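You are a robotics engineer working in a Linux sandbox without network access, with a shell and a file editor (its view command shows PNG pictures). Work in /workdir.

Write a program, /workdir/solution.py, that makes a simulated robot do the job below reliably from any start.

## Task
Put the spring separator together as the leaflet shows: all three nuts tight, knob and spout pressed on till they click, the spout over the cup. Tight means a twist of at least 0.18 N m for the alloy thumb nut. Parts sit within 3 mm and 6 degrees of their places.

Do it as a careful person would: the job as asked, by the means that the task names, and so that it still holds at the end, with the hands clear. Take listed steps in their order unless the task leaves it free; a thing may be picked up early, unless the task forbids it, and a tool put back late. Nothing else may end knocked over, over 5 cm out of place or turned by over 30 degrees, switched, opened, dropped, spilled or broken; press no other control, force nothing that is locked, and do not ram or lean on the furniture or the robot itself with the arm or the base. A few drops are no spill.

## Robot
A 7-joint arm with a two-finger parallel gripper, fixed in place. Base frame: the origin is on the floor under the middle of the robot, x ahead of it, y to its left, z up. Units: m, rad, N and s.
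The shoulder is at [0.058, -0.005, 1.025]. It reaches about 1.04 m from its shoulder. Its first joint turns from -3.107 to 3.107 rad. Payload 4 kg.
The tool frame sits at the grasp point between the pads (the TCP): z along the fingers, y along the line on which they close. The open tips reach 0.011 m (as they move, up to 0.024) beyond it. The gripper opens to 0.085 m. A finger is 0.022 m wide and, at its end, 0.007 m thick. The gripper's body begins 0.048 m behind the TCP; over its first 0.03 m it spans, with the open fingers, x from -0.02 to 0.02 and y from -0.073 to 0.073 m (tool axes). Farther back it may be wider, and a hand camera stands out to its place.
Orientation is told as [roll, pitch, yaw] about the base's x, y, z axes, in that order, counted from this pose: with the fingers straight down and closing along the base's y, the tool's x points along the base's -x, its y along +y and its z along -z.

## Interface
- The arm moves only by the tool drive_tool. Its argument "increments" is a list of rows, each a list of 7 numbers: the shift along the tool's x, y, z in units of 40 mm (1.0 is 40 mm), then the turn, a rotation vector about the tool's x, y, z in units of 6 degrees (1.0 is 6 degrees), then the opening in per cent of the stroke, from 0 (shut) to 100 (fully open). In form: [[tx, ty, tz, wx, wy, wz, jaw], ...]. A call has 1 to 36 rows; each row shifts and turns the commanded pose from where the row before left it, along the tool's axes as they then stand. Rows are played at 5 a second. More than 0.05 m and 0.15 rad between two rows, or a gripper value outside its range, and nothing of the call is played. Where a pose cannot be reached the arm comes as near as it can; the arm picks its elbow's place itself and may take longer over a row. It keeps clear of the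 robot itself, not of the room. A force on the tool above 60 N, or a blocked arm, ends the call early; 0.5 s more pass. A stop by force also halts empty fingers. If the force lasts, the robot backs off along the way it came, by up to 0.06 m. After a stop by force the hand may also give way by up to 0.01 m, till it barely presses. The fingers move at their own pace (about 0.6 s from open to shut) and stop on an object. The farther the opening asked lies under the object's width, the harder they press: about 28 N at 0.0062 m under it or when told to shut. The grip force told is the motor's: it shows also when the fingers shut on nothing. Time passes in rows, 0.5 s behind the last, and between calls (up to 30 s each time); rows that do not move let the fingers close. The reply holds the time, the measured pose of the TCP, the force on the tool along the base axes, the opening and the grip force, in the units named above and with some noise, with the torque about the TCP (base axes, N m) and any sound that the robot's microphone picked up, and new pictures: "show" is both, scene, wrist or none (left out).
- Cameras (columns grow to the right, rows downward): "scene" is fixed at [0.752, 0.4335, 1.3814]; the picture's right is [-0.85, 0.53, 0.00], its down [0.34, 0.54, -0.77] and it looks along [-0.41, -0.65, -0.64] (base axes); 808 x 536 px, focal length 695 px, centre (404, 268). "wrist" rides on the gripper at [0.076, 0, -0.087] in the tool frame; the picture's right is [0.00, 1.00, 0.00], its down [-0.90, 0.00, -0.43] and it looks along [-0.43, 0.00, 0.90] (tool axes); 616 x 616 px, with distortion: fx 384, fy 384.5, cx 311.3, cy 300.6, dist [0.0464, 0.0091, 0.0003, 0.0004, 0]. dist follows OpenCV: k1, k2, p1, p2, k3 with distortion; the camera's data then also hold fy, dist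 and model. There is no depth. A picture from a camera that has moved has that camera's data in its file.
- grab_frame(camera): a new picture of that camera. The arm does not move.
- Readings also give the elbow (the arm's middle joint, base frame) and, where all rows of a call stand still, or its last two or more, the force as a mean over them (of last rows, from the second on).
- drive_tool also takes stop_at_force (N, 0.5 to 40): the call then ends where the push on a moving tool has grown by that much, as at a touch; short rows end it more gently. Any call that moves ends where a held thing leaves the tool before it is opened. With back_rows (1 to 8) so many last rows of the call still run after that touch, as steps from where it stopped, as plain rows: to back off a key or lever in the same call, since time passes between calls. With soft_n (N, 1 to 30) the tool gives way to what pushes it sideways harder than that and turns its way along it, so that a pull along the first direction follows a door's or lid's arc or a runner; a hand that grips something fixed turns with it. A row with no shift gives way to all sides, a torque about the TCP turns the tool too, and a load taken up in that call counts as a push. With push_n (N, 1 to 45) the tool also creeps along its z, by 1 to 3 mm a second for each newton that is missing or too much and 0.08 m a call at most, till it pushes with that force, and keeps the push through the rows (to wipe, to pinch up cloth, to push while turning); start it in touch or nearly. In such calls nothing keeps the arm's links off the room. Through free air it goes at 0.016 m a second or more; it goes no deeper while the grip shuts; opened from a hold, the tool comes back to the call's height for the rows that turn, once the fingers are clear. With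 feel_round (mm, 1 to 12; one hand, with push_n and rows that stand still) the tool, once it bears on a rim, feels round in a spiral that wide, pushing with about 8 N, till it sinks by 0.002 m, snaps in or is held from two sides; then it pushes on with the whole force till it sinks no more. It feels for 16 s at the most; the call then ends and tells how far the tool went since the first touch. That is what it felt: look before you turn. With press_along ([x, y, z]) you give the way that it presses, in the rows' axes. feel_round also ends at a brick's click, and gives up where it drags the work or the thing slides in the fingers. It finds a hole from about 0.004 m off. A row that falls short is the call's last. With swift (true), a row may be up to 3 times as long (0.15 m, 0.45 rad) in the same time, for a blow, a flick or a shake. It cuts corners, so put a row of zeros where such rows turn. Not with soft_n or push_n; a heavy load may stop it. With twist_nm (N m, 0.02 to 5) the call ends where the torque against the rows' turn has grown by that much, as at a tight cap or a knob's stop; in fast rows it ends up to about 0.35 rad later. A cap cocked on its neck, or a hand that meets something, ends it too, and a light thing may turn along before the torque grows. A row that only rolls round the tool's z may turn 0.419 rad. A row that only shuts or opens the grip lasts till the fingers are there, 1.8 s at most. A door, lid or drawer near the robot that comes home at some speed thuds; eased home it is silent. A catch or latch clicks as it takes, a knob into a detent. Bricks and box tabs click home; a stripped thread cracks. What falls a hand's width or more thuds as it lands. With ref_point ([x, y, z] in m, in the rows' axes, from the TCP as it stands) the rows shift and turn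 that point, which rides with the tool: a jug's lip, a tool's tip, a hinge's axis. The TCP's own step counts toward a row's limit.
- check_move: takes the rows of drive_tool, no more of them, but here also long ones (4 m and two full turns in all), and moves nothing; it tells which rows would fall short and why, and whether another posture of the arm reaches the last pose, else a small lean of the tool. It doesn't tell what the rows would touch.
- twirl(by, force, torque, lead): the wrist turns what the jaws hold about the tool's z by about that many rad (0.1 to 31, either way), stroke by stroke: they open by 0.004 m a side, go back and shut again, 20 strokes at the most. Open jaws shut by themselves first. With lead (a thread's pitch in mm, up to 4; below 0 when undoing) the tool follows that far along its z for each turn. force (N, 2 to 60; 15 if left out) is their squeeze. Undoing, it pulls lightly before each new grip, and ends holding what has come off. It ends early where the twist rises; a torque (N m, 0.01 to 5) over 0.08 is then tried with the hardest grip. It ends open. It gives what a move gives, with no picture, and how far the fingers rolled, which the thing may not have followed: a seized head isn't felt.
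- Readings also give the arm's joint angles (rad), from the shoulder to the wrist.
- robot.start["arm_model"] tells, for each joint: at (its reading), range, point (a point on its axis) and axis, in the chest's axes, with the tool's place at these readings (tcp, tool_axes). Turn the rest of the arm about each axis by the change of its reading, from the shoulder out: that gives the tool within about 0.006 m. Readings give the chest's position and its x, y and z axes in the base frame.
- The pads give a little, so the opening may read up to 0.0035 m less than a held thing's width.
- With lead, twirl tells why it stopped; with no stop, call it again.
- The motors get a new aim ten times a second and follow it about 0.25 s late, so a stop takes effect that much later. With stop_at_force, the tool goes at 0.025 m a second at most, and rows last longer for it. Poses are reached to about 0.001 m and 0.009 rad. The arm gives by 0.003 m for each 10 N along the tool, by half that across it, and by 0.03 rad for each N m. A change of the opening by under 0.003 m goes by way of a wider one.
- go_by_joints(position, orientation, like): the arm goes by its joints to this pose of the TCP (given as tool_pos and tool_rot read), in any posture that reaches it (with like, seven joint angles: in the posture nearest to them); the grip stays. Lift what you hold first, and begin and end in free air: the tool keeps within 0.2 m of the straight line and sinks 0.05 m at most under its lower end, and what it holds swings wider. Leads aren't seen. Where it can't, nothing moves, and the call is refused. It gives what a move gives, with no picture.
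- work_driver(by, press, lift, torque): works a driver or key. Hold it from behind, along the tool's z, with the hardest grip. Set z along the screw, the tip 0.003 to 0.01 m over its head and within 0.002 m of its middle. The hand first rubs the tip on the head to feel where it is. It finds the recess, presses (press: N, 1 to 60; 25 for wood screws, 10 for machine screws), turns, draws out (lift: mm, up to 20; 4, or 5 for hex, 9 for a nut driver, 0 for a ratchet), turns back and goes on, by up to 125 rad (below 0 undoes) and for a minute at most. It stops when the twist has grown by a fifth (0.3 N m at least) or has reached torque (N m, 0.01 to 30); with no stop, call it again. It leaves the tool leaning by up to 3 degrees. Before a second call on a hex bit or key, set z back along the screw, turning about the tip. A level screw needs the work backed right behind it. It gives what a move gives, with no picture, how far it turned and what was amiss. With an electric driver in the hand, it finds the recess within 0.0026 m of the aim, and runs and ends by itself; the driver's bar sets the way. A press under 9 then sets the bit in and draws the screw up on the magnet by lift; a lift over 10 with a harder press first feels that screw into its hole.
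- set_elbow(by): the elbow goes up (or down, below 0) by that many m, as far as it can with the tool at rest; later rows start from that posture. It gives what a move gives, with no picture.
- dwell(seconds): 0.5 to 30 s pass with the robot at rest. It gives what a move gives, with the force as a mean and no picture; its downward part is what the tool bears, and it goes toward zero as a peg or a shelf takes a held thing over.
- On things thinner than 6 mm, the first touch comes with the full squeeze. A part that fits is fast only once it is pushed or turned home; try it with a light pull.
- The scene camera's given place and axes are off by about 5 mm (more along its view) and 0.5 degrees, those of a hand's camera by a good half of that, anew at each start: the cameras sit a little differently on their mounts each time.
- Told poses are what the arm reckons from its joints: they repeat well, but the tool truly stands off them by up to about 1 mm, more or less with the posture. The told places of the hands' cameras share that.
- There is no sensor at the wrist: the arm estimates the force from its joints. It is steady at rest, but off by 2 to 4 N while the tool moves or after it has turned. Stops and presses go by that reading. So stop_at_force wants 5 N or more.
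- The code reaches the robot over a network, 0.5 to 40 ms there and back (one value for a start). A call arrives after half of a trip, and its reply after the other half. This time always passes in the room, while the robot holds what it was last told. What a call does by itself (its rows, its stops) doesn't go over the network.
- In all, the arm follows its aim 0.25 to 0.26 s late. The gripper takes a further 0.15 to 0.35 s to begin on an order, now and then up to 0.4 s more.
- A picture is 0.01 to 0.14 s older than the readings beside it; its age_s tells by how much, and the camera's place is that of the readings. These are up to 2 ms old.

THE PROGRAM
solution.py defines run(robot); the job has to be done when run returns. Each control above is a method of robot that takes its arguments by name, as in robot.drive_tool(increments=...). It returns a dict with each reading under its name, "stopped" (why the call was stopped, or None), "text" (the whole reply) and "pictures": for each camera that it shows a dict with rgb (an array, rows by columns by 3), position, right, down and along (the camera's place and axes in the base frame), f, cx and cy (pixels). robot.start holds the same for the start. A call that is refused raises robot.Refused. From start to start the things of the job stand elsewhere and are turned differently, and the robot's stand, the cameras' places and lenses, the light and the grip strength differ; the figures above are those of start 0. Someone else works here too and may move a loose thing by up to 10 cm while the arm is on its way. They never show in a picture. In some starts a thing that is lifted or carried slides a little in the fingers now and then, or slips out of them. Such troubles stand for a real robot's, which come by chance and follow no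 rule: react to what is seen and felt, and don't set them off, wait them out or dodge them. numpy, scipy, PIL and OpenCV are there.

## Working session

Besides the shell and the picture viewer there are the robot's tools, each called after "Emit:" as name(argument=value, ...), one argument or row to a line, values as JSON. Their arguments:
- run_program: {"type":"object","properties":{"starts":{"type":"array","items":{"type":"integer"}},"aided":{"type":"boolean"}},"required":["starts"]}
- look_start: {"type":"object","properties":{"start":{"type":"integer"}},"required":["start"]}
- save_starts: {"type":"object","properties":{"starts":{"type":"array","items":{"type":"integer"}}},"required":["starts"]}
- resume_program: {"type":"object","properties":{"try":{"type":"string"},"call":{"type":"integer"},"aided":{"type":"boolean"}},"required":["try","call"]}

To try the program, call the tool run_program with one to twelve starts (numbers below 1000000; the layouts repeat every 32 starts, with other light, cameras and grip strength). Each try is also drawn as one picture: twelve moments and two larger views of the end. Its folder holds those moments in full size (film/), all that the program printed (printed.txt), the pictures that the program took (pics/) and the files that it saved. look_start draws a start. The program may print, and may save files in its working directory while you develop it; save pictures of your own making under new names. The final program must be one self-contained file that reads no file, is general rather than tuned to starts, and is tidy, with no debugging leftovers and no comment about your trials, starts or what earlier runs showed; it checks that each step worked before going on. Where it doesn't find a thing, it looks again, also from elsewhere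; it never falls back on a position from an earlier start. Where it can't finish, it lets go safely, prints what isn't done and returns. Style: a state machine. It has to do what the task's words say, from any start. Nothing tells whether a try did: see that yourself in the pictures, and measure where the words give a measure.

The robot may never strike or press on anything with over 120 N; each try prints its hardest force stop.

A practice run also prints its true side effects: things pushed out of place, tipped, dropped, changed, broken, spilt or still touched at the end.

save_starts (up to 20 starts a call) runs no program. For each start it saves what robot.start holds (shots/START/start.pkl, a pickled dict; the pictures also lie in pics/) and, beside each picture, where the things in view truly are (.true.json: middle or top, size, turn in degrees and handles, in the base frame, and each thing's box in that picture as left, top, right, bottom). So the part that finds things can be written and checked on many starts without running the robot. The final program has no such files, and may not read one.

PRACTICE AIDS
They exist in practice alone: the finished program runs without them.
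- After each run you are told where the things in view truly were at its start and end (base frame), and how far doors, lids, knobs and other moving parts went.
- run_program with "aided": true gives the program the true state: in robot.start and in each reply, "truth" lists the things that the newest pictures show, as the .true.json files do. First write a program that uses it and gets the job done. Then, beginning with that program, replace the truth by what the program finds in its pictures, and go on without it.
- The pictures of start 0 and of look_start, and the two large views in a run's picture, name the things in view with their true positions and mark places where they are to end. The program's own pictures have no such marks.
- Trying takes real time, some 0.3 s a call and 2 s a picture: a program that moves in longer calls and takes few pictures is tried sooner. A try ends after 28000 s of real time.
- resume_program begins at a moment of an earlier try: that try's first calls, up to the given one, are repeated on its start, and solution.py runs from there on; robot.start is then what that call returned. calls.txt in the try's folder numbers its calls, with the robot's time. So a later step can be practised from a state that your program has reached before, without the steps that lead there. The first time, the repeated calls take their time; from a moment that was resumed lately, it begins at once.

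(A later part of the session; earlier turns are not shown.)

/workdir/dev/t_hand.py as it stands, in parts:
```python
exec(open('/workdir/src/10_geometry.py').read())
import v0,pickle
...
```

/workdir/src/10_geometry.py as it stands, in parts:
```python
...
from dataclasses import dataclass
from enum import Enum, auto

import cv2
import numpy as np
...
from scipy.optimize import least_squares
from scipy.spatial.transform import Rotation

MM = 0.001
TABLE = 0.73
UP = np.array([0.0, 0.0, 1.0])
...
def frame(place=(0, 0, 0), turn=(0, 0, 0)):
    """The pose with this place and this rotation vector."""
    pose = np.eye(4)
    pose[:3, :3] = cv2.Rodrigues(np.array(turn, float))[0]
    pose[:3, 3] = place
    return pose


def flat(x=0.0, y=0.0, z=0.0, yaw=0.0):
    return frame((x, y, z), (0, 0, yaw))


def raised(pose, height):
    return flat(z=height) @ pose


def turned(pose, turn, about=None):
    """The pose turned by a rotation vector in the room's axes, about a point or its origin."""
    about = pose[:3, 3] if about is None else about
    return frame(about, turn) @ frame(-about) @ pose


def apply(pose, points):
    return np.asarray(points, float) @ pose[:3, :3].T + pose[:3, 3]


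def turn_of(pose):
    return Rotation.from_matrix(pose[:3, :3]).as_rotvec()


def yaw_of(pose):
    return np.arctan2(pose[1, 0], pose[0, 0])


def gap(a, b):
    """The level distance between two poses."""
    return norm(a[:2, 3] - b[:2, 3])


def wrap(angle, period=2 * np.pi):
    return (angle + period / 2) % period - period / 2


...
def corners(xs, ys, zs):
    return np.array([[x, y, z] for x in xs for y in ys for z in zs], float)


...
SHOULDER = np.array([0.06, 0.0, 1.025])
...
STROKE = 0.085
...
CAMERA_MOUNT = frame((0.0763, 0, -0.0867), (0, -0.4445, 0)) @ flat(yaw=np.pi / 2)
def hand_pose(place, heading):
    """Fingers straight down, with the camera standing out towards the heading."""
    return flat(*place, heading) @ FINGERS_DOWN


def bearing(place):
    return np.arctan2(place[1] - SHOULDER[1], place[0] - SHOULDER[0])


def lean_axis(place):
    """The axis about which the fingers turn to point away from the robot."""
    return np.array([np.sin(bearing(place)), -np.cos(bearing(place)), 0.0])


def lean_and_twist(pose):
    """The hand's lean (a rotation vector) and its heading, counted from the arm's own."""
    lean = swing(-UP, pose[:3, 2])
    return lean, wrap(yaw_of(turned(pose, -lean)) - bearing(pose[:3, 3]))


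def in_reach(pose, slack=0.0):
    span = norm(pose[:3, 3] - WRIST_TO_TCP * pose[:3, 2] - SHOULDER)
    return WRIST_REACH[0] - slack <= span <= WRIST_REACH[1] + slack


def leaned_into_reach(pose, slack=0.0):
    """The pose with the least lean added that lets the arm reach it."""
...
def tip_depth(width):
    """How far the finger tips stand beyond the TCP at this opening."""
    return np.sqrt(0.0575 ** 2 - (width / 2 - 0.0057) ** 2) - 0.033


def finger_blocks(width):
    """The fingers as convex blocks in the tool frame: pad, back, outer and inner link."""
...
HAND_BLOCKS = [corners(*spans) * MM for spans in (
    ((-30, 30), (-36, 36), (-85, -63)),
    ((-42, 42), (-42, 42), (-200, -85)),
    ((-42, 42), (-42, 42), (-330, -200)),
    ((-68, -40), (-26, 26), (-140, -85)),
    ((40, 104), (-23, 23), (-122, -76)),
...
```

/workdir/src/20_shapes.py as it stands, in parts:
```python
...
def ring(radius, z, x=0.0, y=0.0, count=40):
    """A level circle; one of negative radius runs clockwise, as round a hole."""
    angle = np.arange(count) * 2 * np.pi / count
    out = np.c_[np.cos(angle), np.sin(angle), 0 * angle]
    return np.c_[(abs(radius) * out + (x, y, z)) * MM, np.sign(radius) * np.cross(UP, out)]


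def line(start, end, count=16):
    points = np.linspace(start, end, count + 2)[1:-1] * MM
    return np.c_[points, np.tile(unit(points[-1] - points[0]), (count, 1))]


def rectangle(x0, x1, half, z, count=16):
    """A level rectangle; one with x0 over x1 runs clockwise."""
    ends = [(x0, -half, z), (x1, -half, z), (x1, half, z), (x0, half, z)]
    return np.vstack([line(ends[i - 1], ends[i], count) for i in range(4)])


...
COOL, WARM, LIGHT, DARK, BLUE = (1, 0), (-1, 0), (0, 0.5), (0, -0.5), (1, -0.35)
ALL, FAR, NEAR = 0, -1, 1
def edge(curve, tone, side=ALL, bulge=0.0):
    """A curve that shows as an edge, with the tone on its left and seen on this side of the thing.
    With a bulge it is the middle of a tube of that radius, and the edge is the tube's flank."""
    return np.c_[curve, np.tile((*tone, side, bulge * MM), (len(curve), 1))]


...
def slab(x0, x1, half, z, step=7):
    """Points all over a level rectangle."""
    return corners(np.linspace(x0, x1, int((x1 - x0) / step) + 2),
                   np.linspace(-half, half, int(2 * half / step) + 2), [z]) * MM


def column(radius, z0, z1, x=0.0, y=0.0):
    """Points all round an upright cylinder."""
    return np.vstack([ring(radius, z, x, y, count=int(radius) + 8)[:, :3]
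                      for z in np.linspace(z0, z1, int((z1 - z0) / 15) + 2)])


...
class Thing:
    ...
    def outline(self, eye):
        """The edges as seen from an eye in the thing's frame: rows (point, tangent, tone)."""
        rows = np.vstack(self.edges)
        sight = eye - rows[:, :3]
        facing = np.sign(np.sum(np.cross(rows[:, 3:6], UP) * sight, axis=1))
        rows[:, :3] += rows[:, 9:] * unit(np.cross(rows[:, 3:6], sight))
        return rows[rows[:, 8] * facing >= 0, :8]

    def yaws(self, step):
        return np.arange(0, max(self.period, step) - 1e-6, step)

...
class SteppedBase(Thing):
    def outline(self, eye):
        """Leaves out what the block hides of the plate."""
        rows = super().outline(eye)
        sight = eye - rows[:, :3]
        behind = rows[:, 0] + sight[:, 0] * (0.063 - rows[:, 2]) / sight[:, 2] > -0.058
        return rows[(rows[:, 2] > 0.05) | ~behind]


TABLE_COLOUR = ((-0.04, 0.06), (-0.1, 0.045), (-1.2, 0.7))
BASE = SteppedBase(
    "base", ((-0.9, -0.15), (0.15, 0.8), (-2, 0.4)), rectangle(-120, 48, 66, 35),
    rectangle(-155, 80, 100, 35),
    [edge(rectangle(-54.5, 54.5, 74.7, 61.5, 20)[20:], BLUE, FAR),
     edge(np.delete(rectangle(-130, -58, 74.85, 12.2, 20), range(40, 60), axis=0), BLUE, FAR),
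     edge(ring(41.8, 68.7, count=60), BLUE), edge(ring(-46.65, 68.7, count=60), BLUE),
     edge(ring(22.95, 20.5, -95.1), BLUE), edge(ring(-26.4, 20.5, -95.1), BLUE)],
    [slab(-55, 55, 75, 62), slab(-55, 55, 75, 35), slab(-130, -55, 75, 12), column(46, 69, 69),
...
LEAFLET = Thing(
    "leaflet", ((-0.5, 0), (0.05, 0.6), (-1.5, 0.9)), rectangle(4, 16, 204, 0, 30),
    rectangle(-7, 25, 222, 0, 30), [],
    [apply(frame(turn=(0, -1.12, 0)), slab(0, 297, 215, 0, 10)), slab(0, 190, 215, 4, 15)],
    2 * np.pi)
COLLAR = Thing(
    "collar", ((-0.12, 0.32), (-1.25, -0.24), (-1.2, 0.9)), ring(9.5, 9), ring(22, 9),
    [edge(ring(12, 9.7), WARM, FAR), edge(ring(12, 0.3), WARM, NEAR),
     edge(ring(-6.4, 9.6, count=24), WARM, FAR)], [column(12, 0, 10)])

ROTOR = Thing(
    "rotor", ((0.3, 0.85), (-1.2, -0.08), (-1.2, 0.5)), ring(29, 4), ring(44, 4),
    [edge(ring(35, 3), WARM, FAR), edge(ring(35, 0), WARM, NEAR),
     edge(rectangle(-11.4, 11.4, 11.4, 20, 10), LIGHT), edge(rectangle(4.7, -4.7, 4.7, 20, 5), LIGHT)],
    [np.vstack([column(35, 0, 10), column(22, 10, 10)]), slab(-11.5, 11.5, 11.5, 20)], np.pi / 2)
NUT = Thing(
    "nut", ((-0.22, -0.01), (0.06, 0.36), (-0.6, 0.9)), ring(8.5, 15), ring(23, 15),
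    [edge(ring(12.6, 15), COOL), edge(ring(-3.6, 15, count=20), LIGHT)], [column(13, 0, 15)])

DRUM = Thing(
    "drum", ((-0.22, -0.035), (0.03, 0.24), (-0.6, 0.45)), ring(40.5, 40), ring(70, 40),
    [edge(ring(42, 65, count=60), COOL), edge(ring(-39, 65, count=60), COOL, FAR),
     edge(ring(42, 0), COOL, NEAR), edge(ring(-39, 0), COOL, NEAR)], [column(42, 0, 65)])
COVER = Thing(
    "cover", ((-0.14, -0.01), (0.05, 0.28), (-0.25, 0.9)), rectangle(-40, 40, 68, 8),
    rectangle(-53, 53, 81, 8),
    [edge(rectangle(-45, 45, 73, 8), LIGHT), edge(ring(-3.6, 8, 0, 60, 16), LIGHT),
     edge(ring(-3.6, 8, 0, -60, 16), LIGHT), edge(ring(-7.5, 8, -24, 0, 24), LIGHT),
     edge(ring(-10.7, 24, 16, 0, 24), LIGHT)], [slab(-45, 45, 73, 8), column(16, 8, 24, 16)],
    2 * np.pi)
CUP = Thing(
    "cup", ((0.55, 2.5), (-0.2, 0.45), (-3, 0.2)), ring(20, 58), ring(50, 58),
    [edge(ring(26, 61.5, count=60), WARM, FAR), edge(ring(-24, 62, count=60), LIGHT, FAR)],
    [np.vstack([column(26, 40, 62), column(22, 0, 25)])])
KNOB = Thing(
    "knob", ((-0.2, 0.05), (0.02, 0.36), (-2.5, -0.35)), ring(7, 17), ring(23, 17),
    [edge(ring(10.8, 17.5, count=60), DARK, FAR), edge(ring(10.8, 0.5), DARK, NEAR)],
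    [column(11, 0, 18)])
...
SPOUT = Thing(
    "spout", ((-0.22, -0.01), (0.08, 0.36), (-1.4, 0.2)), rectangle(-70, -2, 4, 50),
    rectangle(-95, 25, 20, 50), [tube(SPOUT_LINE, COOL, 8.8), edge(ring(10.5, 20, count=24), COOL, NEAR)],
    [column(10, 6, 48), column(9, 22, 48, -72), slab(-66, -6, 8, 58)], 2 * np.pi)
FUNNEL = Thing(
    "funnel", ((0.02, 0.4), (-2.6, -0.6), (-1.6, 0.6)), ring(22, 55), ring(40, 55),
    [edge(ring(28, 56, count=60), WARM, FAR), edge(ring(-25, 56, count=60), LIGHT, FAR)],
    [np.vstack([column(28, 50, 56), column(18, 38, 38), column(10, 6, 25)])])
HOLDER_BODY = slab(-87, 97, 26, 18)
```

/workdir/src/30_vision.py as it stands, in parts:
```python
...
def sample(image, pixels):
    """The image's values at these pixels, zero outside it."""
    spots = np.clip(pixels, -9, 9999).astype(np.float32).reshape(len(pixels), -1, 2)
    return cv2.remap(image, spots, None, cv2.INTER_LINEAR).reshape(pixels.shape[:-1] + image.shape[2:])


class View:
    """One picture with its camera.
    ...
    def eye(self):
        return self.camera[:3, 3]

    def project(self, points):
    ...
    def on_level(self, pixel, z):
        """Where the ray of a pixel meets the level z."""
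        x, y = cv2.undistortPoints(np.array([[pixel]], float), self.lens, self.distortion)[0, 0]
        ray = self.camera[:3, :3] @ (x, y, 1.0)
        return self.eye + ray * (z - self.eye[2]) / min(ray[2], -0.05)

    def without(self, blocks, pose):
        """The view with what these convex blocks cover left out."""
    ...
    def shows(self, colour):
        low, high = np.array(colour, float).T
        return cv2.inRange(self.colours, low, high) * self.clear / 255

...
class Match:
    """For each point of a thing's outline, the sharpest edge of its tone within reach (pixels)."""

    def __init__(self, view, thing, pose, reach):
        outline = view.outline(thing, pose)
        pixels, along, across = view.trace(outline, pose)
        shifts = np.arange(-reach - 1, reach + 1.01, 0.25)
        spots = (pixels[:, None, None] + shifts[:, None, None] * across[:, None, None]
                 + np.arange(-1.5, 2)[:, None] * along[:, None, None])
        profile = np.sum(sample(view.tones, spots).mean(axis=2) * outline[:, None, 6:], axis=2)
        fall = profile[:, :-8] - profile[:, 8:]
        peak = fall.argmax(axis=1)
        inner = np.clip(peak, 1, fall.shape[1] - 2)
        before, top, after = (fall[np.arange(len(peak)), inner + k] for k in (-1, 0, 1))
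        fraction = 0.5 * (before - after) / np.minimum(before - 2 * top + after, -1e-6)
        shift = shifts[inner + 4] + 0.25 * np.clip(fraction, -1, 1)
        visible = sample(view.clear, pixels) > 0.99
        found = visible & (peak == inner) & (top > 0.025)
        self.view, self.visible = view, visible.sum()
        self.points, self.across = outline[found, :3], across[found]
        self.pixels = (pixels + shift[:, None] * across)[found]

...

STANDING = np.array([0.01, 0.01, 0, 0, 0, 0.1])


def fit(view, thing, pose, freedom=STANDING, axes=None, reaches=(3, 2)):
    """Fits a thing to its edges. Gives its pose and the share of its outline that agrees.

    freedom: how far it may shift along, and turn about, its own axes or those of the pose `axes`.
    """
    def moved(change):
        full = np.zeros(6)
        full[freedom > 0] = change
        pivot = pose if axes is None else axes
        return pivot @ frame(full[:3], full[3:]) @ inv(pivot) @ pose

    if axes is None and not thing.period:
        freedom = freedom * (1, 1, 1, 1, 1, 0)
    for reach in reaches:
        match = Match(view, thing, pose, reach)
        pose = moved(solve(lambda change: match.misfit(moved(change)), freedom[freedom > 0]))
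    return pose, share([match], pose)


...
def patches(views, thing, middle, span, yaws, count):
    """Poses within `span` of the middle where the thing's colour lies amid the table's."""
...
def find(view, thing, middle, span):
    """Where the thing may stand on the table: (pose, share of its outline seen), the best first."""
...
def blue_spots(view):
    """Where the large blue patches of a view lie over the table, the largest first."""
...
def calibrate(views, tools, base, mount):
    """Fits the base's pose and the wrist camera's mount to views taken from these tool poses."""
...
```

```bash
cd /workdir; python - <<'E'
p='src/20_shapes.py'; s=open(p).read()
for a,b in [("rectangle(-54.5, 54.5, 74.7, 61.5, 20)","rectangle(-54.7, 54.7, 74.7, 60.1, 20)"),("rectangle(-130, -58, 74.85, 12.2, 20)","rectangle(-129.9, -58, 74.8, 10.85, 20)"),
("ring(41.8, 68.7,","ring(42.6, 66,"),("ring(-46.65, 68.7,","ring(-46.35, 67.8,"),("ring(22.95, 20.5, -95.1)","ring(23, 19.1, -95)"),("ring(-26.4, 20.5, -95.1)","ring(-26.35, 19, -95)"),
("ring(12, 9.7)","ring(11.9, 10)"),("ring(12, 0.3)","ring(11.7, 0)"),("ring(-6.4, 9.6,","ring(-6.1, 9.6,"),("ring(12.6, 15)","ring(12.85, 15)"),("ring(-3.6, 15,","ring(-3.4, 14.7,"),
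("rectangle(-40, 40, 68, 8)","rectangle(-40, 40, 68, 6)"),("rectangle(-53, 53, 81, 8)","rectangle(-53, 53, 81, 6)"),("rectangle(-45, 45, 73, 8)","rectangle(-45, 45, 73, 6)"),
("ring(-3.6, 8, 0, 60, 16)","ring(-3.4, 6, 0, 60, 16)"),("ring(-3.6, 8, 0, -60, 16)","ring(-3.4, 6, 0, -60, 16)"),("ring(-7.5, 8, -24, 0, 24)","ring(-7.25, 6, -23, 0, 24)"),("ring(-10.7, 24, 16","ring(-10.45, 23.3, 16"),
("slab(-45, 45, 73, 8), column(16, 8, 24, 16)","slab(-45, 45, 73, 6), column(16, 6, 24, 16)"),("ring(10.8, 17.5,","ring(10.5, 17.3,"),("ring(10.8, 0.5)","ring(10.8, 0.3)"),("ring(-25, 56","ring(-25.3, 56"),("ring(-24, 62","ring(-24.5, 62"),("COOL, 8.8)","COOL, 9)"),
("edge(ring(42, 65, count=60), COOL),","edge(ring(42, 65, count=60), COOL, FAR),")]:
    assert a in s,a; s=s.replace(a,b)
open(p,'w').write(s)
p='src/10_geometry.py'; s=open(p).read()
s=s.replace("from scipy.spatial.transform","from scipy.spatial import ConvexHull\nfrom scipy.spatial.transform").replace("from enum import Enum, auto\n","from enum import Enum, auto\nfrom functools import lru_cache\n")
s+='''
ROBOT_COLUMN = corners((-0.05, 0.06, 0.12), (-0.06, 0, 0.06), np.arange(TABLE, 1.1, 0.02))


@lru_cache
def hand_faces(width):
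    return [ConvexHull(block).equations for block in finger_blocks(width) + HAND_BLOCKS]


def clearance(tool, width, obstacles):
    """About how far the hand stays from these points."""
    local = apply(inv(tool), obstacles)
    local = local[(norm(local[:, :2], axis=1) < 0.13) & (local[:, 2] < 0.05)]
    return min((local @ faces[:, :3].T + faces[:, 3]).max(axis=1).min(initial=0.02)
               for faces in hand_faces(width))


def merit(tool, width, obstacles):
    """How good a pose is for the hand to work at; None where it cannot or would touch something."""
    twist = abs(lean_and_twist(tool)[1])
    if twist > 2.8 or not (in_reach(tool) and in_reach(raised(tool, 0.04))):
        return None
    room = clearance(tool, width, obstacles)
    return min(room, 0.012) - 0.0008 * twist ** 2 if room > 0.0025 else None


def watching(spot, heading, height=0.44, lean=0.3):
    """The hand pose at which the camera looks down on a spot, with the fingers beside it."""
    pose = turned(hand_pose(spot, heading), lean * lean_axis(spot))
    camera = pose @ CAMERA_MOUNT
    sight = camera[:3, :3] @ (0, -0.25, 1.0)
    return frame(spot + sight * height / sight[2] - camera[:3, 3]) @ pose
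'''
open(p,'w').write(s)
E
cat > src/40_arm.py <<'E'


# ---------------------------------------------------------------------------- the arm

class Trouble(Exception):
    """A step did not go as it should."""


class Arm:
    """Moves the tool by poses. `pose` is the measured one, `aim` the commanded one."""

    def __init__(self, robot):
        self.robot = robot
        self.mount, self.table_tint = CAMERA_MOUNT, None
        self.clicked = False
        self.read(robot.start)
        self.aim, self.jaw = self.pose, min(self.width, STROKE)

    def read(self, reply):
        turn = Rotation.from_euler("xyz", reply["tool_rot"]).as_rotvec()
        self.pose = frame(reply["tool_pos"], turn) @ hand_pose((0, 0, 0), np.pi)
        self.width = reply["gripper_width"]
        self.clicked |= "click" in reply["text"]
        return reply["stopped"]

    def look(self):
        picture = self.robot.grab_frame(camera="wrist")["pictures"]["wrist"]
        view = View(picture, self.pose @ self.mount, self.table_tint)
        return view.without(finger_blocks(self.width) + HAND_BLOCKS[:1], self.pose)

    def look_from_outside(self):
        picture = self.robot.grab_frame(camera="scene")["pictures"]["scene"]
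        camera = frame(picture["position"])
        camera[:3, :3] = np.column_stack([picture[axis] for axis in ("right", "down", "along")])
        return View(picture, camera)

    def follow(self, poses, **options):
        """Drives through the poses, one row each. Gives the reason of a stop, or None."""
        for first in range(0, len(poses), 36):
            rows = []
            for pose in poses[first:first + 36]:
                step, self.aim = inv(self.aim) @ pose, pose
                rows.append(np.r_[step[:3, 3] / 0.04, np.degrees(turn_of(step)) / 6,
                                  100 * min(self.jaw / STROKE, 1)].tolist())
            stop = self.read(self.robot.drive_tool(increments=rows, **options))
            if stop:
                self.aim = self.pose
                return stop
        return None

    @staticmethod
    def path(start, goal, stride):
        """Poses on the line to the goal. The wrist turns the way that its joint allows, and
        the hand leans where the arm would not reach otherwise."""
        (lean0, twist0), (lean1, twist1) = lean_and_twist(start), lean_and_twist(goal)
        shift = goal[:3, 3] - start[:3, 3]
        sweep = abs(wrap(bearing(goal[:3, 3]) - bearing(start[:3, 3])))
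        turn = abs(twist1 - twist0) + norm(lean1 - lean0) + sweep
        count = int(np.ceil(max(norm(shift) / stride, turn / 0.13, 1) - 1e-6))
        while True:
            poses = [start]
            for part in np.arange(1, count + 1) / count:
                place = start[:3, 3] + part * shift
                upright = hand_pose(place, bearing(place) + twist0 + part * (twist1 - twist0))
                poses.append(leaned_into_reach(turned(upright, lean0 + part * (lean1 - lean0)), 0.004))
            turns = [norm(turn_of(inv(a) @ b)) for a, b in zip(poses, poses[1:])]
            if max(turns) < 0.145 or count > 100:
                return poses[1:]
            count += 2

    def move(self, *goals, stride=0.035):
        """Goes through free air by way of the goals."""
        for goal in goals:
            for _ in range(4):
                poses = self.path(self.aim, goal, stride)
                stop = self.follow(poses + poses[-1:])
                if not stop and not self.is_at(poses[-1]):
                    self.follow([self.aim] * 3)
                if self.is_at(poses[-1]):
                    break
                self.aim = self.pose
                if stop and "force" in stop:
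                    raise Trouble("the hand met something on its way")
            else:
                raise Trouble("the arm did not reach its goal")

    def is_at(self, pose):
        miss = inv(pose) @ self.pose
        return norm(miss[:3, 3]) < 0.003 and norm(turn_of(miss)) < 0.02

    def settle(self, goal, point=(0, 0, 0), tolerance=0.0003):
        """Trims the aim by the measured pose till a point of the tool is where the goal has it."""
        for _ in range(7):
            miss, twist = apply(self.pose, point) - apply(goal, point), turn_of(self.pose @ inv(goal))
            if norm(miss[:2]) < tolerance and abs(miss[2]) < 0.0008 and norm(twist) < 0.006:
                return
            self.aim = frame(0.7 * miss) @ turned(goal, 0.7 * twist, apply(goal, point))
            self.follow([goal])

    def lower(self, depth, stride=0.002):
        """Goes straight down by this much, or till it touches. Tells whether it touched."""
        start, count = self.aim, max(int(np.ceil(depth / stride)), 1)
        stop = self.follow([raised(start, -depth * row / count) for row in range(1, count + 1)],
                           stop_at_force=6)
        if stop and "measured" not in stop:
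            self.aim = raised(start, self.pose[2, 3] - start[2, 3])
        return bool(stop)

    def push(self, force, rows=6, **options):
        """Presses straight down with this force."""
        start = self.aim
        down = (start[:3, :3].T @ -UP).tolist()
        if not self.follow([start] * rows, push_n=force, press_along=down, **options):
            self.aim = raised(start, self.pose[2, 3] - start[2, 3])

    def grip(self, opening):
        self.jaw = opening
        self.follow([self.aim] * 2)

    def twirl(self, angle, torque, pitch):
        stop = self.read(self.robot.twirl(by=angle, force=15, torque=torque, lead=pitch))
        self.aim, self.jaw = self.pose, self.width
        return stop

    def jump(self, goal):
        """Goes by the joints to the goal, with the elbow straight up over the arm's line."""
        place, (_, twist) = goal[:3, 3], lean_and_twist(goal)
        turn = Rotation.from_matrix((goal @ inv(hand_pose((0, 0, 0), np.pi)))[:3, :3])
        like = [float(bearing(place)), 0.5, 0.0, 1.3, 0.0, 1.3, float(twist)]
        self.read(self.robot.go_by_joints(position=place.tolist(), like=like,
                                          orientation=turn.as_euler("xyz").tolist()))
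        self.aim = goal if self.is_at(goal) else self.pose
E
cat > src/50_job.py <<'E'


# ---------------------------------------------------------------------------- the job

class State(Enum):
    FIND_BASE = auto()
    SURVEY = auto()
    LOCATE = auto()
    GRASP = auto()
    SET_DOWN = auto()
    CARRY = auto()
    INSERT = auto()
    SCREW = auto()
    PRESS = auto()
    RELEASE = auto()
    INSPECT = auto()
    RECOVER = auto()
    WITHDRAW = auto()
    DONE = auto()


@dataclass(eq=False)
class Step:
    """One part of the leaflet. Its lengths are in mm.

    seat: the part's place on the base.
    clear, snug, rest: the heights over the seat at which the part is free of the assembly,
    at which its close fit begins, and under which it must lie before it is fastened.
    pinch, width, headings: where the finger tips take it, how wide it is there, and from where.
    """
    label: str
    thing: Thing
    seat: tuple
    clear: float
    snug: float
    rest: float
    pinch: tuple
    width: float
    then: State = State.RELEASE
    headings: tuple = (0.0,)

    @property
    def opening(self):
        return (self.width + 16) * MM

    def seat_on(self, base):
        return base @ frame(np.array(self.seat) * MM)


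BOTH_WAYS = (0.0, np.pi)
STEPS = [
    Step("collar on the spindle", COLLAR, (0, 0, 62), 41, 30, 2, (0, 0, 1.8), 24),
    Step("rotor on the spindle", ROTOR, (0, 0, 72), 31, 20, 2, (0, 0, 11.3), 23),
    Step("nut on the spindle", NUT, (0, 0, 92), 11, 11, 8, (0, 0, 3), 26, State.SCREW),
    Step("drum in its ring", DRUM, (0, 0, 62), 45, 7, 2, (0, 39.8, 45), 4, headings=BOTH_WAYS),
    Step("cover on the posts", COVER, (0, 0, 127), 19, 19, 2, (16, 0, 8.5), 32,
         headings=tuple(np.arange(24) * np.pi / 12)),
    Step("nut on the left post", NUT, (0, 60, 133), 13, 13, 9.5, (0, 0, 3), 26, State.SCREW),
    Step("nut on the right post", NUT, (0, -60, 133), 13, 13, 9.5, (0, 0, 3), 26, State.SCREW),
    Step("cup in its ring", CUP, (-95, 0, 12), 8, 8, 2, (0, 0, 48), 52),
    Step("knob on its peg", KNOB, (-100, -53, 12), 12, 12, 5, (0, 0, 4.7), 22, State.PRESS),
    Step("spout in the cover", SPOUT, (-23, 0, 115), 12, 12, 5, (-6, 0, 33), 18, State.PRESS, BOTH_WAYS),
    Step("funnel in the cover", FUNNEL, (16, 0, 133), 12, 12, 2, (0, 0, 44), 56)]

IN_HOLDER = (SPOUT, FUNNEL)
SAFE_LEVEL = TABLE + 0.2
NUT_TORQUE, NUT_PITCH = 0.26, 1.0
TURN_STEP = np.pi / 12
SURE = 0.7


def best_of(options):
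    """Of pairs (merit, choice), the choice with the highest merit; None if none has any."""
    return max((option for option in options if option[0] is not None),
               key=lambda option: option[0], default=(None, None))[1]


def at_least(pose, level):
    return raised(pose, max(0.0, level - pose[2, 3]))


class Job:
    """Each state is a method of the same name that gives the next state."""

    def __init__(self, robot):
        self.robot, self.arm = robot, Arm(robot)
        self.todo, self.mounted = list(STEPS), []
        self.base = self.leaflet = self.holder = None
        self.overview, self.loose = [], []
        self.part = self.grasp_pose = self.held = self.seat = None
        self.direct = True
        self.setbacks = 0

    def run(self):
        state = State.FIND_BASE
        while state is not State.DONE:
            try:
                state = getattr(self, state.name.lower())()
            except (Trouble, self.robot.Refused) as trouble:
                print(f"{state.name.lower()}: {trouble}")
                self.setbacks += 1
                state = State.DONE if state is State.WITHDRAW else State.RECOVER
        print("Not done: " + ", ".join(step.label for step in self.todo) if self.todo
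              else "The separator is put together.")

    @property
    def step(self):
        return self.todo[0]

    # ------------------------------------------------------------------------ what is where

    def assembly(self):
        """The base and what is mounted on it, as convex blocks in the room."""
        things = [(BASE, self.base)] + [(step.thing, step.seat_on(self.base)) for step in self.mounted]
        return [apply(pose, block) for thing, pose in things for block in thing.body]

    def obstacles(self):
        points = self.assembly() + [ROBOT_COLUMN]
        points += [thing.points(pose) for thing, pose in self.loose if pose is not self.part]
        if self.leaflet is not None:
            points.append(LEAFLET.points(self.leaflet))
        if self.holder is not None:
            points.append(apply(self.holder, HOLDER_BODY))
        return np.vstack(points)

    def places_of(self, kind):
        return [pose for thing, pose in self.loose if thing is kind]

    def is_plausible(self, thing, pose):
        if gap(pose, self.base) > 0.65:
            return False
        if self.leaflet is not None:
            x, y, _ = apply(inv(self.leaflet), pose[:3, 3])
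            if x > 0 and abs(y) < 0.21 + x / 2:
                return False
        if thing is SPOUT:
            return any(gap(pose @ flat(0.075), funnel) < 0.02 for funnel in self.places_of(FUNNEL))
        return not (thing is KNOB and any(gap(pose, spout @ flat(x)) < 0.028
                                          for spout in self.places_of(SPOUT) for x in (0, -0.036, -0.072)))

    def take_stock(self, views, span):
        """Notes the loose parts that these views show, and gives them as (thing, pose)."""
        views = [view.without(self.assembly(), frame()) for view in views]
        seen = []
        for kind in dict.fromkeys(step.thing for step in reversed(self.todo)):
            wanted = sum(step.thing is kind for step in self.todo)
            sightings = [sighting for view in views
                         for sighting in find(view, kind, view.on_level(view.lens[:2, 2], TABLE), span)]
            fresh = [pose for pose, quality in sorted(sightings, key=lambda sighting: -sighting[1])
                     if quality > SURE and self.is_plausible(kind, pose)]
            poses = []
            for pose in fresh + self.places_of(kind):
                if len(poses) < wanted and all(gap(pose, other) > 0.02 for other in poses):
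                    poses.append(pose)
            self.loose = [entry for entry in self.loose if entry[0] is not kind]
            self.loose += [(kind, pose) for pose in poses]
            seen += [(kind, pose) for pose in poses if any(pose is new for new in fresh)]
            if kind is SPOUT and fresh:
                self.holder = fresh[0]
        return seen

    def look_for_base(self, view, near, span):
        sightings = find(view, BASE, near, span)
        return sightings[0][0] if sightings and sightings[0][1] > 0.5 else None

    # ------------------------------------------------------------------------ planning

    def grasps(self, tilts, obstacles):
        """The hand poses with one of these tilts that can take the part, the best first."""
        step, options = self.step, []
        for yaw in step.thing.yaws(TURN_STEP) if False else symmetries(step.thing):
            for heading in step.headings:
                for tilt in tilts:
                    tips = self.part @ flat(yaw=yaw) @ hand_pose(np.array(step.pinch) * MM, heading)
                    tool = tips @ frame(turn=tilt) @ flat(z=-tip_depth(step.width * MM))
                    tool = raised(tool, 0.011 * abs(np.sin(tilt[1])))
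                    worth = merit(tool, step.opening, obstacles)
                    if worth is not None:
                        options.append((worth - 0.008 * abs(np.sin(heading)), tool))
        return [tool for _, tool in sorted(options, key=lambda option: -option[0])]

    def best_turn(self, place, held, obstacles):
        """Of the alike ways in which the held part can stand at a place, the best for the hand."""
        poses = [place @ flat(yaw=yaw) for yaw in symmetries(self.step.thing)]
        return best_of((merit(pose @ inv(held), self.step.opening, obstacles), pose) for pose in poses)

    def plan_grasp(self):
        """A grasp, and whether it serves to mount the part or only to fetch it to a better spot."""
        thing, obstacles = self.step.thing, self.obstacles()
        axes = np.eye(3)[:2] if thing is SPOUT else np.eye(3)[1:2]
        for lean in np.arange(0, 0.9, 0.06):
            tilts = [way * lean * axis for axis in axes for way in (1, -1)] if lean else [np.zeros(3)]
            grasps = self.grasps(tilts, obstacles)
            if not lean or thing in IN_HOLDER:
                for tool in grasps:
                    held = inv(tool) @ self.part
                    if self.best_turn(self.step.seat_on(self.base), held, obstacles) is not None:
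                        return tool, True
            if grasps and thing not in IN_HOLDER:
                return grasps[0], False
        raise Trouble(f"the hand cannot get at the {thing.name}")

    def is_bare(self, views, spot, radius):
        """Whether a view shows nothing but table round a spot."""
        disc = np.vstack([ring(part * radius / MM, 0)[:, :3] for part in (0.3, 0.65, 1)]) + spot
        return any(sample(view.shows(TABLE_COLOUR), view.project(disc)).mean() > 0.95 for view in views)

    def free_places(self):
        """Poses on the open table at which the held part can be put down, the nearest first."""
        thing, obstacles = self.step.thing, self.obstacles()
        radius = norm(thing.points(frame())[:, :2], axis=1).max()
        spots = apply(self.base, corners(np.arange(-0.3, 0.15, 0.02), np.arange(-0.44, 0.4, 0.02), [0]))
        room = np.array([norm(obstacles[:, :2] - spot[:2], axis=1).min() for spot in spots]) - radius
        worth = 8 * np.minimum(room, 0.06) - norm(spots[:, :2] - self.arm.pose[:2, 3], axis=1)
        for index in np.argsort(-worth):
            spot = spots[index]
            if (room[index] > 0.02 and 0.33 < norm(spot[:2] - SHOULDER[:2]) < 0.68
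                    and self.is_bare(self.overview, spot, radius + 0.025)):
                poses = [flat(*spot, yaw_of(self.base) + yaw) for yaw in np.arange(-12, 12) * TURN_STEP]
                if thing is COVER:
                    poses = poses[4:21]
                pose = best_of((merit(pose @ inv(self.held), self.step.opening, obstacles), pose)
                               for pose in poses)
                if pose is not None:
                    yield pose, radius

    # ------------------------------------------------------------------------ moves

    def travel_level(self):
        hang = 0.025 if self.held is None else self.step.thing.points(self.held)[:, 2].max()
        return SAFE_LEVEL + hang

    def rise(self):
        self.arm.move(raised(self.arm.aim, 0.03), stride=0.008)

    def travel(self, goal):
        level = self.travel_level()
        stops = [at_least(pose, level) for pose in (self.arm.aim, goal) if pose[2, 3] < level]
        self.arm.move(*stops, goal)

    def holds_part(self):
        return self.arm.jaw == 0 and abs(self.arm.width / MM - self.step.width) < min(4, self.step.width / 2)

    def check_hold(self):
        if not self.holds_part():
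            raise Trouble(f"the {self.step.thing.name} is not in the fingers")

    def follow_part(self, view):
        """Measures where the part sits in the fingers now."""
        thing, tool = self.step.thing, self.arm.pose
        pose, quality = fit(view, thing, tool @ self.held, IN_FINGERS, tool, (6, 3, 2), any_tone=True)
        return inv(tool) @ pose, quality

    # ------------------------------------------------------------------------ the states

    def find_base(self):
        """Finds the base from outside, else by looking round, and then from above."""
        arm = self.arm
        arm.jaw = STROKE
        around = [np.array([0.58 * np.cos(a), 0.58 * np.sin(a), TABLE]) for a in (0, 0.7, -0.7, 1.4, -1.4)]
        spots = blue_spots(arm.look_from_outside())[:2] + around
        for spot in spots:
            spot = np.array([spot[0], spot[1], TABLE])
            arm.jump(watching(spot, bearing(spot)))
            arm.grip(STROKE)
            view = arm.look()
            self.base = self.look_for_base(view, spot, 0.35)
            if self.base is not None:
                beside = view.project(apply(self.base, BASE.around[:, :3]))
                colours = sample(view.colours, beside)[sample(view.clear, beside) > 0.99]
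                arm.table_tint = (view.table + np.median(colours, axis=0))[:2]
                return State.SURVEY
        raise Trouble("the base is not to be seen")

    def survey(self):
        """Looks over the table round the base, measures the base closely, and notes all parts."""
        arm, views, tools = self.arm, [], []
        arm.jaw = STROKE
        sway = 0.04 * np.array([np.sin(2 * self.setbacks), np.sin(3 * self.setbacks), 0])
        poses = [watching(apply(self.base, (x, y, 0) + sway), yaw_of(self.base), lean=lean)
                 for x, y, lean in ((-0.13, 0.16, 0.3), (0.13, 0.16, 0.45),
                                    (0.13, -0.22, 0.45), (-0.13, -0.24, 0.3))]
        over = apply(self.base, (-0.02, 0, 0.23 if self.mounted else 0.185))
        poses += [hand_pose(over, bearing(over) + twist) @ flat(-0.02, side)
                  for twist, side in ((-2.3, 0.05), (-0.8, -0.05), (0.8, 0.05), (2.3, -0.05))]
        for pose in poses:
            self.travel(pose) if len(views) in (0, 4) else arm.move(pose)
            views.append(arm.look())
            tools.append(arm.pose)
        hiding = self.assembly()[len(BASE.body):]
        plain = [view.without(hiding, frame()) for view in views]
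        base, mount, quality = calibrate(plain, tools, self.base, arm.mount)
        if quality < 0.5:
            self.base = None
            raise Trouble("the base is not where it was")
        if not self.mounted or gap(base, self.base) > 0.001:
            self.base, arm.mount = base, mount
        for view, tool in zip(views, tools):
            view.camera = tool @ arm.mount
        self.overview = views[:4]
        leaflets = patches(self.overview, LEAFLET, apply(self.base, (0.22, 0, 0)), 0.2,
                           yaw_of(self.base) + np.arange(-0.6, 0.6, 0.02), 1)
        self.leaflet = leaflets[0] if leaflets else None
        self.loose = []
        self.take_stock(self.overview, 0.4)
        return State.LOCATE

    def locate(self):
        """Brings the hand over the next part, till a close view shows it where the plan has it."""
        thing, arm = self.step.thing, self.arm
        places = self.places_of(thing)
        if not places:
            raise Trouble(f"the {thing.name} is not to be seen")
        self.part = min(places, key=lambda pose: gap(pose, self.base))
        self.grasp_pose, self.direct = self.plan_grasp()
        for _ in range(4):
            hover = raised(self.grasp_pose, 0.08)
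            arm.jaw = max(self.step.opening, 0.06)
            self.travel(hover)
            places = [pose for kind, pose in self.take_stock([arm.look()], 0.16) if kind is thing]
            if not places:
                raise Trouble(f"the {thing.name} is not where it was")
            self.part = min(places, key=lambda pose: gap(pose, self.part))
            self.grasp_pose, self.direct = self.plan_grasp()
            change = inv(hover) @ raised(self.grasp_pose, 0.08)
            if norm(change[:3, 3]) < 0.015 and norm(turn_of(change)) < 0.4:
                return State.GRASP
        raise Trouble(f"the {thing.name} does not stay in one place")

    def grasp(self):
        """Lowers the open fingers round the part, looks that it is still there, and takes it."""
        step, arm = self.step, self.arm
        arm.jaw = step.opening
        arm.move(raised(self.grasp_pose, 0.07), raised(self.grasp_pose, 0.04), stride=0.015)
        arm.settle(raised(self.grasp_pose, 0.04), tolerance=0.001)
        if arm.lower(0.04, stride=0.005) and arm.pose[2, 3] > self.grasp_pose[2, 3] + 0.002:
            raise Trouble(f"the fingers met something over the {step.thing.name}")
        arm.settle(self.grasp_pose, tolerance=0.0006)
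        pose, quality = fit(arm.look(), step.thing, self.part, reaches=(8, 4, 2))
        if quality < 0.5 or gap(pose, self.part) > 0.003:
            raise Trouble(f"the {step.thing.name} is not between the fingers")
        arm.grip(0)
        self.check_hold()
        self.loose = [entry for entry in self.loose if entry[1] is not self.part]
        sideways = arm.pose[:3, 1] @ (arm.pose[:3, 3] - self.grasp_pose[:3, 3])
        self.held = flat(y=sideways) @ inv(arm.pose) @ self.part
        view = arm.look()
        fit(view, step.thing, arm.pose @ self.held, reaches=(6, 3, 2))
        self.follow_part(view)
        self.rise()
        self.check_hold()
        return State.CARRY if self.direct else State.SET_DOWN

    def set_down(self):
        """Puts the held part where it can be taken anew: in its holder, or on the open table."""
        thing, arm = self.step.thing, self.arm
        place = self.part if thing in IN_HOLDER else next(self.free_places(), (None, 0))[0]
        if place is None:
            raise Trouble(f"there is no room to put the {thing.name} down")
        self.travel(raised(place @ inv(self.held), 0.03))
        arm.lower(0.032)
        arm.grip(self.step.opening)
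        self.held = None
        self.loose.append((thing, place))
        self.rise()
        return State.LOCATE

    def carry(self):
        """Brings the part over its seat, and looks how it sits in the fingers and where the seat is."""
        step, arm = self.step, self.arm
        self.seat = self.best_turn(step.seat_on(self.base), self.held, self.obstacles())
        if self.seat is None:
            raise Trouble(f"the hand has no room to mount the {step.thing.name}")
        self.travel(raised(self.seat @ inv(self.held), (step.clear + 12) * MM))
        self.check_hold()
        view = arm.look()
        self.follow_part(view)
        view = view.without(step.thing.body, arm.pose @ self.held)
        fit(view.without(self.assembly()[len(BASE.body):], frame()), BASE, self.base, reaches=(6, 3, 2))
        if len(self.mounted) > 4:
            fit(view, COVER, STEPS[4].seat_on(self.base), reaches=(6, 3, 2), any_tone=True)
        return State.INSERT

    def height_over_seat(self):
        return ((self.arm.pose @ self.held)[2, 3] - self.seat[2, 3]) / MM

    def insert(self):
        """Lowers the part onto its seat; where it lands on a rim, it feels for the way in."""
        step, arm = self.step, self.arm
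        arm.clicked = False
        seated = self.seat @ inv(self.held)
        arm.move(raised(seated, (step.clear + 4) * MM), stride=0.005)
        if not arm.lower((step.clear - step.snug + 2) * MM, stride=0.004):
            arm.settle(raised(seated, (step.snug + 2) * MM), self.held[:3, 3])
            arm.lower((step.snug + 4) * MM)
        for spiral in (2, 3, 4):
            if self.height_over_seat() < step.rest:
                break
            arm.push(8, feel_round=spiral)
            arm.move(raised(arm.aim, 0.002))
            arm.lower((self.height_over_seat() + 2) * MM)
        if self.height_over_seat() > step.rest:
            raise Trouble(f"the {step.thing.name} does not go onto its seat")
        return step.then

    def screw(self):
        """Turns the nut down till the wrist feels the torque."""
        for _ in range(5):
            stop = self.arm.twirl(20, NUT_TORQUE, NUT_PITCH)
            if stop:
                break
        return State.RELEASE

    def press(self):
        """Presses the part on, harder each time, till it clicks."""
        for force in (12, 20, 30, 40):
            if self.arm.clicked:
                break
            self.arm.push(force, rows=10)
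        return State.RELEASE

    def release(self):
        arm = self.arm
        arm.grip(min(self.step.opening, arm.width + 0.01) if arm.jaw == 0 else arm.jaw)
        self.held = None
        self.rise()
        return State.INSPECT

    def inspect(self):
        """Looks whether the part has stayed on its seat."""
        step, arm = self.step, self.arm
        arm.move(raised(arm.aim, 0.04))
        fit(arm.look(), step.thing, self.seat, np.array([0.0003, 0.0003, 0.01, 0, 0, 0.1]), reaches=(6, 3, 2), any_tone=True)
        print(f"done: {step.label}")
        self.mounted.append(self.todo.pop(0))
        self.setbacks = 0
        return State.LOCATE if self.todo else State.WITHDRAW

    def recover(self):
        """Frees the hand and starts the step anew, or gives up after too many setbacks."""
        arm = self.arm
        if self.setbacks > 6:
            return State.WITHDRAW
        if self.base is None:
            return State.FIND_BASE
        if self.held is not None and self.holds_part():
            self.rise()
            return State.SET_DOWN
        self.held = None
        arm.grip(max(arm.jaw, self.step.opening))
        self.rise()
        return State.SURVEY

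    def withdraw(self):
        arm = self.arm
        arm.move(at_least(arm.aim, SAFE_LEVEL + 0.12))
        return State.DONE


def run(robot):
    Job(robot).run()
E
python - <<'E'
p='/workdir/src/50_job.py'; s=open(p).read()
s=s.replace("step.thing.yaws(TURN_STEP) if False else symmetries(step.thing)","symmetries(step.thing)")
s=s.replace('''def at_least(''','''def symmetries(thing):
    return np.arange(0, 2 * np.pi - 1e-6, thing.period or TURN_STEP)


def at_least(''')
open(p,'w').write(s)
p='/workdir/src/30_vision.py'; s=open(p).read()
s=s.replace("def __init__(self, view, thing, pose, reach):","def __init__(self, view, thing, pose, reach, any_tone=False):")
s=s.replace('''        profile = np.sum(sample(view.tones, spots).mean(axis=2) * outline[:, None, 6:], axis=2)
        fall = profile[:, :-8] - profile[:, 8:]
''','''        profile = sample(view.tones, spots).mean(axis=2)
        fall = profile[:, :-8] - profile[:, 8:]
        fall = norm(fall * (1, 0.5), axis=2) if any_tone else np.sum(fall * outline[:, None, 6:], axis=2)
''')
s=s.replace("axes=None, reaches=(3, 2)):","axes=None, reaches=(3, 2), any_tone=False):").replace("match = Match(view, thing, pose, reach)\n","match = Match(view, thing, pose, reach, any_tone)\n")
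s=s.replace("STANDING = np.array([0.01, 0.01, 0, 0, 0, 0.1])","STANDING = np.array([0.01, 0.01, 0, 0, 0, 0.1])\nIN_FINGERS = np.array([0.002, 0.0005, 0.002, 0.003, 0.05, 0.003])")
open(p,'w').write(s)
E
cat > dev/log.py <<'E'


# ---- development only
import pickle as _pk, time as _tm, sys as _sys, builtins as _bi
np.set_printoptions(precision=2, suppress=True, linewidth=200)
_LOG = []; _N = [0]; _F = [None]; _TAG = ['']
def _w(*a):
    if _F[0] is None: _F[0] = open('trace.txt', 'w')
    _bi.print(*a, file=_F[0], flush=True)
def print(*a):
    _w('PRINT', *a)
    if not str(a[0]).startswith('done'): _bi.print(*a)
_SKIP=('time_s','tool_pos','tool_rot','force','moment','gripper_width','finger_force','joint angles','elbow','chest position','chest axes','text','pictures','truth','stopped',"joints allow a turn about the tool's z of",'mean force','taken')
class _Robot:
    def __init__(s, r):
        s.r = r; s.start = r.start; s.Refused = r.Refused; s.t0 = _tm.time(); s.truth = r.start.get('truth')
    def __getattr__(s, name):
        def call(**k):
            _N[0] += 1
            opts = {a: (len(b) if a == 'increments' else b) for a, b in k.items() if a not in ('like', 'position', 'orientation', 'press_along')}
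            try: l = getattr(s.r, name)(**k)
            except s.r.Refused as e:
                _w(_N[0], name, opts, 'REFUSED', e); _N[0] -= 1; raise
            s.truth = l.get('truth'); s.last = l
            if 'tool_pos' in l:
                _w(_N[0], name[:5], *[f'{a[:4]}={b}' for a, b in opts.items()], 't', l['time_s'], l['tool_pos'], l['tool_rot'], 'F', l['force'], 'w', l['gripper_width'], round(l['finger_force']), 'q', [round(q, 1) for q in l['joint angles'][2::2]], (l['stopped'] or '')[:170],
                      {a: b for a, b in l.items() if a not in _SKIP and not a.startswith('stopped')} or '')
            return l
        return call
_look = Arm.look
def _look2(self):
    v = _look(self); pic = {k: b for k, b in self.robot.last['pictures']['wrist'].items() if k != 'rgb'}; j = _JOB[0]
    _LOG.append(dict(n=_N[0], pic=pic, tool=self.pose, width=self.width, mount=self.mount, tint=self.table_tint, truth=self.robot.truth, tag=_TAG[0], held=j.held, base=j.base, part=j.part, seat=j.seat, step=len(j.mounted)))
    _pk.dump(_LOG, open('views.pkl', 'wb'))
    near = []
    for t in self.robot.truth or []:
        if j.todo and j.step.thing.name == t['name'].split()[-1] and norm(np.array(t['centre'][:2]) - self.pose[:2, 3]) < 0.055:
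            near.append(f"{t['centre']} yaw {t['yaw']} tilt {t['tilt']} z {t['foot_top_z']} in tool {(apply(inv(self.pose), t['centre']) * 1000).round(1)}")
    _w(_N[0], 'LOOK', len(_LOG) - 1, 'real', round(_tm.time() - self.robot.t0), *near); return v
Arm.look = _look2
_fit = fit
def fit(view, thing, pose, *a, **k):
    p, q = _fit(view, thing, pose, *a, **k); who = _sys._getframe(1).f_code.co_name
    if who != 'find':
        R = _JOB[0].arm.pose[:3, :3]; _w('   FIT', who, thing.name, 'q %.2f' % q, 'd(tool)', (p[:3, 3] - pose[:3, 3]) @ R * 1000, 'deg', np.degrees(turn_of(p @ inv(pose)) @ R))
    return p, q
_JOB = [None]
def _wrap(name):
    f = getattr(Job, name)
    def g(self):
        _TAG[0] = name; _w('==', name, self.todo[0].label if self.todo else '', 'call', _N[0]); r = f(self)
        if name in ('insert', 'screw', 'press') and self.held is not None: _w('   OVER SEAT %.1f' % self.height_over_seat(), self.arm.clicked)
        if name == 'survey': _w('   BASE', self.base[:2, 3] * 1000, 'deg %.2f' % np.degrees(yaw_of(self.base)), 'leaflet', self.leaflet is not None and (apply(self.leaflet, (0.095, 0, 0))[:2] * 1000, round(np.degrees(yaw_of(self.leaflet)) - 90)), [(t.name, (p[:2, 3] * 1000).round().tolist()) for t, p in self.loose])
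        return r
    setattr(Job, name, g)
if NO_TWIRL: Job.screw = lambda self: State.RELEASE
for _s in State:
    if _s is not State.DONE: _wrap(_s.name.lower())
def run(robot):
    _JOB[0] = Job(_Robot(robot)); _JOB[0].run()
E
cat > mk.sh <<'E'
#!/bin/bash
# mk.sh fast|dev|final
cd /workdir; cat src/*.py > solution.py
if [ $1 != final ]; then echo "NO_TWIRL = $([ $1 = fast ] && echo True || echo False)" >> solution.py; cat dev/log.py >> solution.py; [ -n "$2" ] && cat $2 >> solution.py; fi
python -c "import solution"
E
chmod +x mk.sh; ./mk.sh fast
```

```text
(no output)
```

Emit:
run_program(
  starts=[1,3,16],
  aided=true,
)

```text
start 1: the program ran to its end; ended at 390 s after 196 calls; force stops 0; side effects: none; picture: runs/011_start1/film.png
truly, at the start (base frame, m): brass collar middle [0.411, 0.381, 0.735], turned -31.0 degrees; orange rotor middle [0.37, 0.197, 0.74], turned 43.0 degrees; clear drum middle [0.445, 0.468, 0.762], turned 177.0 degrees; white drum cover middle [0.498, -0.066, 0.742], turned -97.0 degrees; yellow inlet funnel middle [0.685, 0.11, 0.761], turned 90.0 degrees; red catch cup middle [0.659, 0.422, 0.761], turned 132.0 degrees; alloy thumb nut middle [0.535, 0.392, 0.737], turned 6.0 degrees; alloy thumb nut middle [0.695, 0.211, 0.737], turned -55.0 degrees; alloy thumb nut middle [0.758, -0.043, 0.737], turned -79.0 degrees; grey outlet spout middle [0.685, -0.001, 0.765], turned 0.0 degrees; black speed knob middle [0.378, 0.09, 0.739], turned 109.0 degrees; blue separator base middle [0.547, 0.24, 0.803], turned -90.0 degrees
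truly, at the end (base frame, m): orange rotor middle [0.584, 0.24, 0.812], turned 90.0 degrees; clear drum middle [0.445, 0.468, 0.762], turned 177.0 degrees; white drum cover middle [0.498, -0.066, 0.742], turned -97.0 degrees; yellow inlet funnel middle [0.685, 0.11, 0.761], turned 90.0 degrees; red catch cup middle [0.659, 0.422, 0.761], turned 132.0 degrees; alloy thumb nut middle [0.535, 0.392, 0.737], turned 6.0 degrees; alloy thumb nut middle [0.674, 0.161, 0.737], turned -53.0 degrees; alloy thumb nut middle [0.758, -0.043, 0.737], turned -79.0 degrees; grey outlet spout middle [0.685, -0.001, 0.765], turned 0.0 degrees; black speed knob middle [0.378, 0.09, 0.739], turned 109.0 degrees; blue separator base middle [0.547, 0.24, 0.803], turned -90.0 degrees; funnel and spout holder middle [0.685, 0.04, 0.739], turned -90.0 degrees; spring separator leaflet middle [0.836, 0.276, 0.863], turned -92.0 degrees
grasp: the nut is not between the fingers
locate: the hand cannot get at the nut
locate: the hand cannot get at the nut
locate: the hand cannot get at the nut
locate: the hand cannot get at the nut
locate: the hand cannot get at the nut
locate: the hand cannot get at the nut
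Not done: nut on the spindle, drum in its ring, cover on the posts, nut on the left post, nut on the right post, cup in its ring, knob on its peg, spout in the cover, funnel in the cover

start 3: the program did not end by itself; ended at 26544 s after 17858 calls; force stops 0; side effects: sep knob is still touched; picture: runs/011_start3/film.png
truly, at the start (base frame, m): brass collar middle [0.432, 0.278, 0.735], turned -25.0 degrees; orange rotor middle [0.478, 0.407, 0.74], turned -173.0 degrees; clear drum middle [0.608, 0.402, 0.762], turned -116.0 degrees; white drum cover middle [0.634, 0.007, 0.742], turned 80.0 degrees; yellow inlet funnel middle [0.736, 0.095, 0.761], turned 90.0 degrees; red catch cup middle [0.77, 0.429, 0.761], turned -129.0 degrees; alloy thumb nut middle [0.749, 0.179, 0.737], turned 112.0 degrees; alloy thumb nut middle [0.491, 0.004, 0.737], turned 44.0 degrees; alloy thumb nut middle [0.41, 0.101, 0.737], turned 33.0 degrees; grey outlet spout middle [0.737, -0.016, 0.765], turned 0.0 degrees; black speed knob middle [0.475, -0.073, 0.739], turned 50.0 degrees
truly, at the end (base frame, m): orange rotor middle [0.635, 0.24, 0.812], turned -90.0 degrees; clear drum middle [0.635, 0.24, 0.824], turned -101.0 degrees; white drum cover middle [0.635, 0.24, 0.869], turned -90.0 degrees; yellow inlet funnel middle [0.736, 0.095, 0.761], turned 90.0 degrees; red catch cup middle [0.541, 0.24, 0.773], turned -129.0 degrees; alloy thumb nut middle [0.635, 0.18, 0.876], turned 44.0 degrees; alloy thumb nut middle [0.635, 0.3, 0.876], turned 17.0 degrees; grey outlet spout middle [0.737, -0.016, 0.765], turned 0.0 degrees; black speed knob middle [0.455, -0.041, 0.94], turned 63.0 degrees; funnel and spout holder middle [0.737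, 0.025, 0.739], turned -90.0 degrees; blue separator base middle [0.597, 0.24, 0.803], turned -90.0 degrees

start 16: the program did not end by itself; ended at 26054 s after 17365 calls; force stops 0; side effects: sep knob is still touched; picture: runs/011_start16/film.png
truly, at the start (base frame, m): brass collar middle [0.583, 0.32, 0.735], turned 82.0 degrees; orange rotor middle [0.321, 0.078, 0.74], turned -76.0 degrees; clear drum middle [0.449, 0.239, 0.762], turned 71.0 degrees; white drum cover middle [0.374, -0.213, 0.742], turned -76.0 degrees; yellow inlet funnel middle [0.537, -0.061, 0.761], turned 83.0 degrees; red catch cup middle [0.644, 0.057, 0.761], turned -9.0 degrees; alloy thumb nut middle [0.456, -0.021, 0.737], turned -165.0 degrees; alloy thumb nut middle [0.31, 0.302, 0.737], turned -105.0 degrees; alloy thumb nut middle [0.601, 0.222, 0.737], turned 55.0 degrees; grey outlet spout middle [0.524, -0.171, 0.765], turned -7.0 degrees; black speed knob middle [0.282, -0.127, 0.739], turned -34.0 degrees; blue separator base middle [0.497, 0.09, 0.803], turned -90.0 degrees; spring separator leaflet middle [0.842, 0.043, 0.863], turned -106.0 degrees; funnel and spout holder middle [0.529, -0.131, 0.739], turned -97.0 degrees
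truly, at the end (base frame, m): orange rotor middle [0.535, 0.091, 0.812], turned 0.0 degrees; clear drum middle [0.535, 0.09, 0.824], turned 86.0 degrees; white drum cover middle [0.535, 0.09, 0.869], turned -90.0 degrees; yellow inlet funnel middle [0.537, -0.061, 0.761], turned 83.0 degrees; red catch cup middle [0.44, 0.09, 0.773], turned -10.0 degrees; alloy thumb nut middle [0.535, 0.03, 0.876], turned -150.0 degrees; alloy thumb nut middle [0.535, 0.15, 0.876], turned 41.0 degrees; grey outlet spout middle [0.524, -0.171, 0.765], turned -7.0 degrees; black speed knob middle [0.416, -0.149, 0.739], turned -45.0 degrees; funnel and spout holder middle [0.529, -0.131, 0.739], turned -97.0 degrees; blue separator base middle [0.498, 0.09, 0.803], turned -90.0 degrees
grasp: the knob is not between the fingers
```

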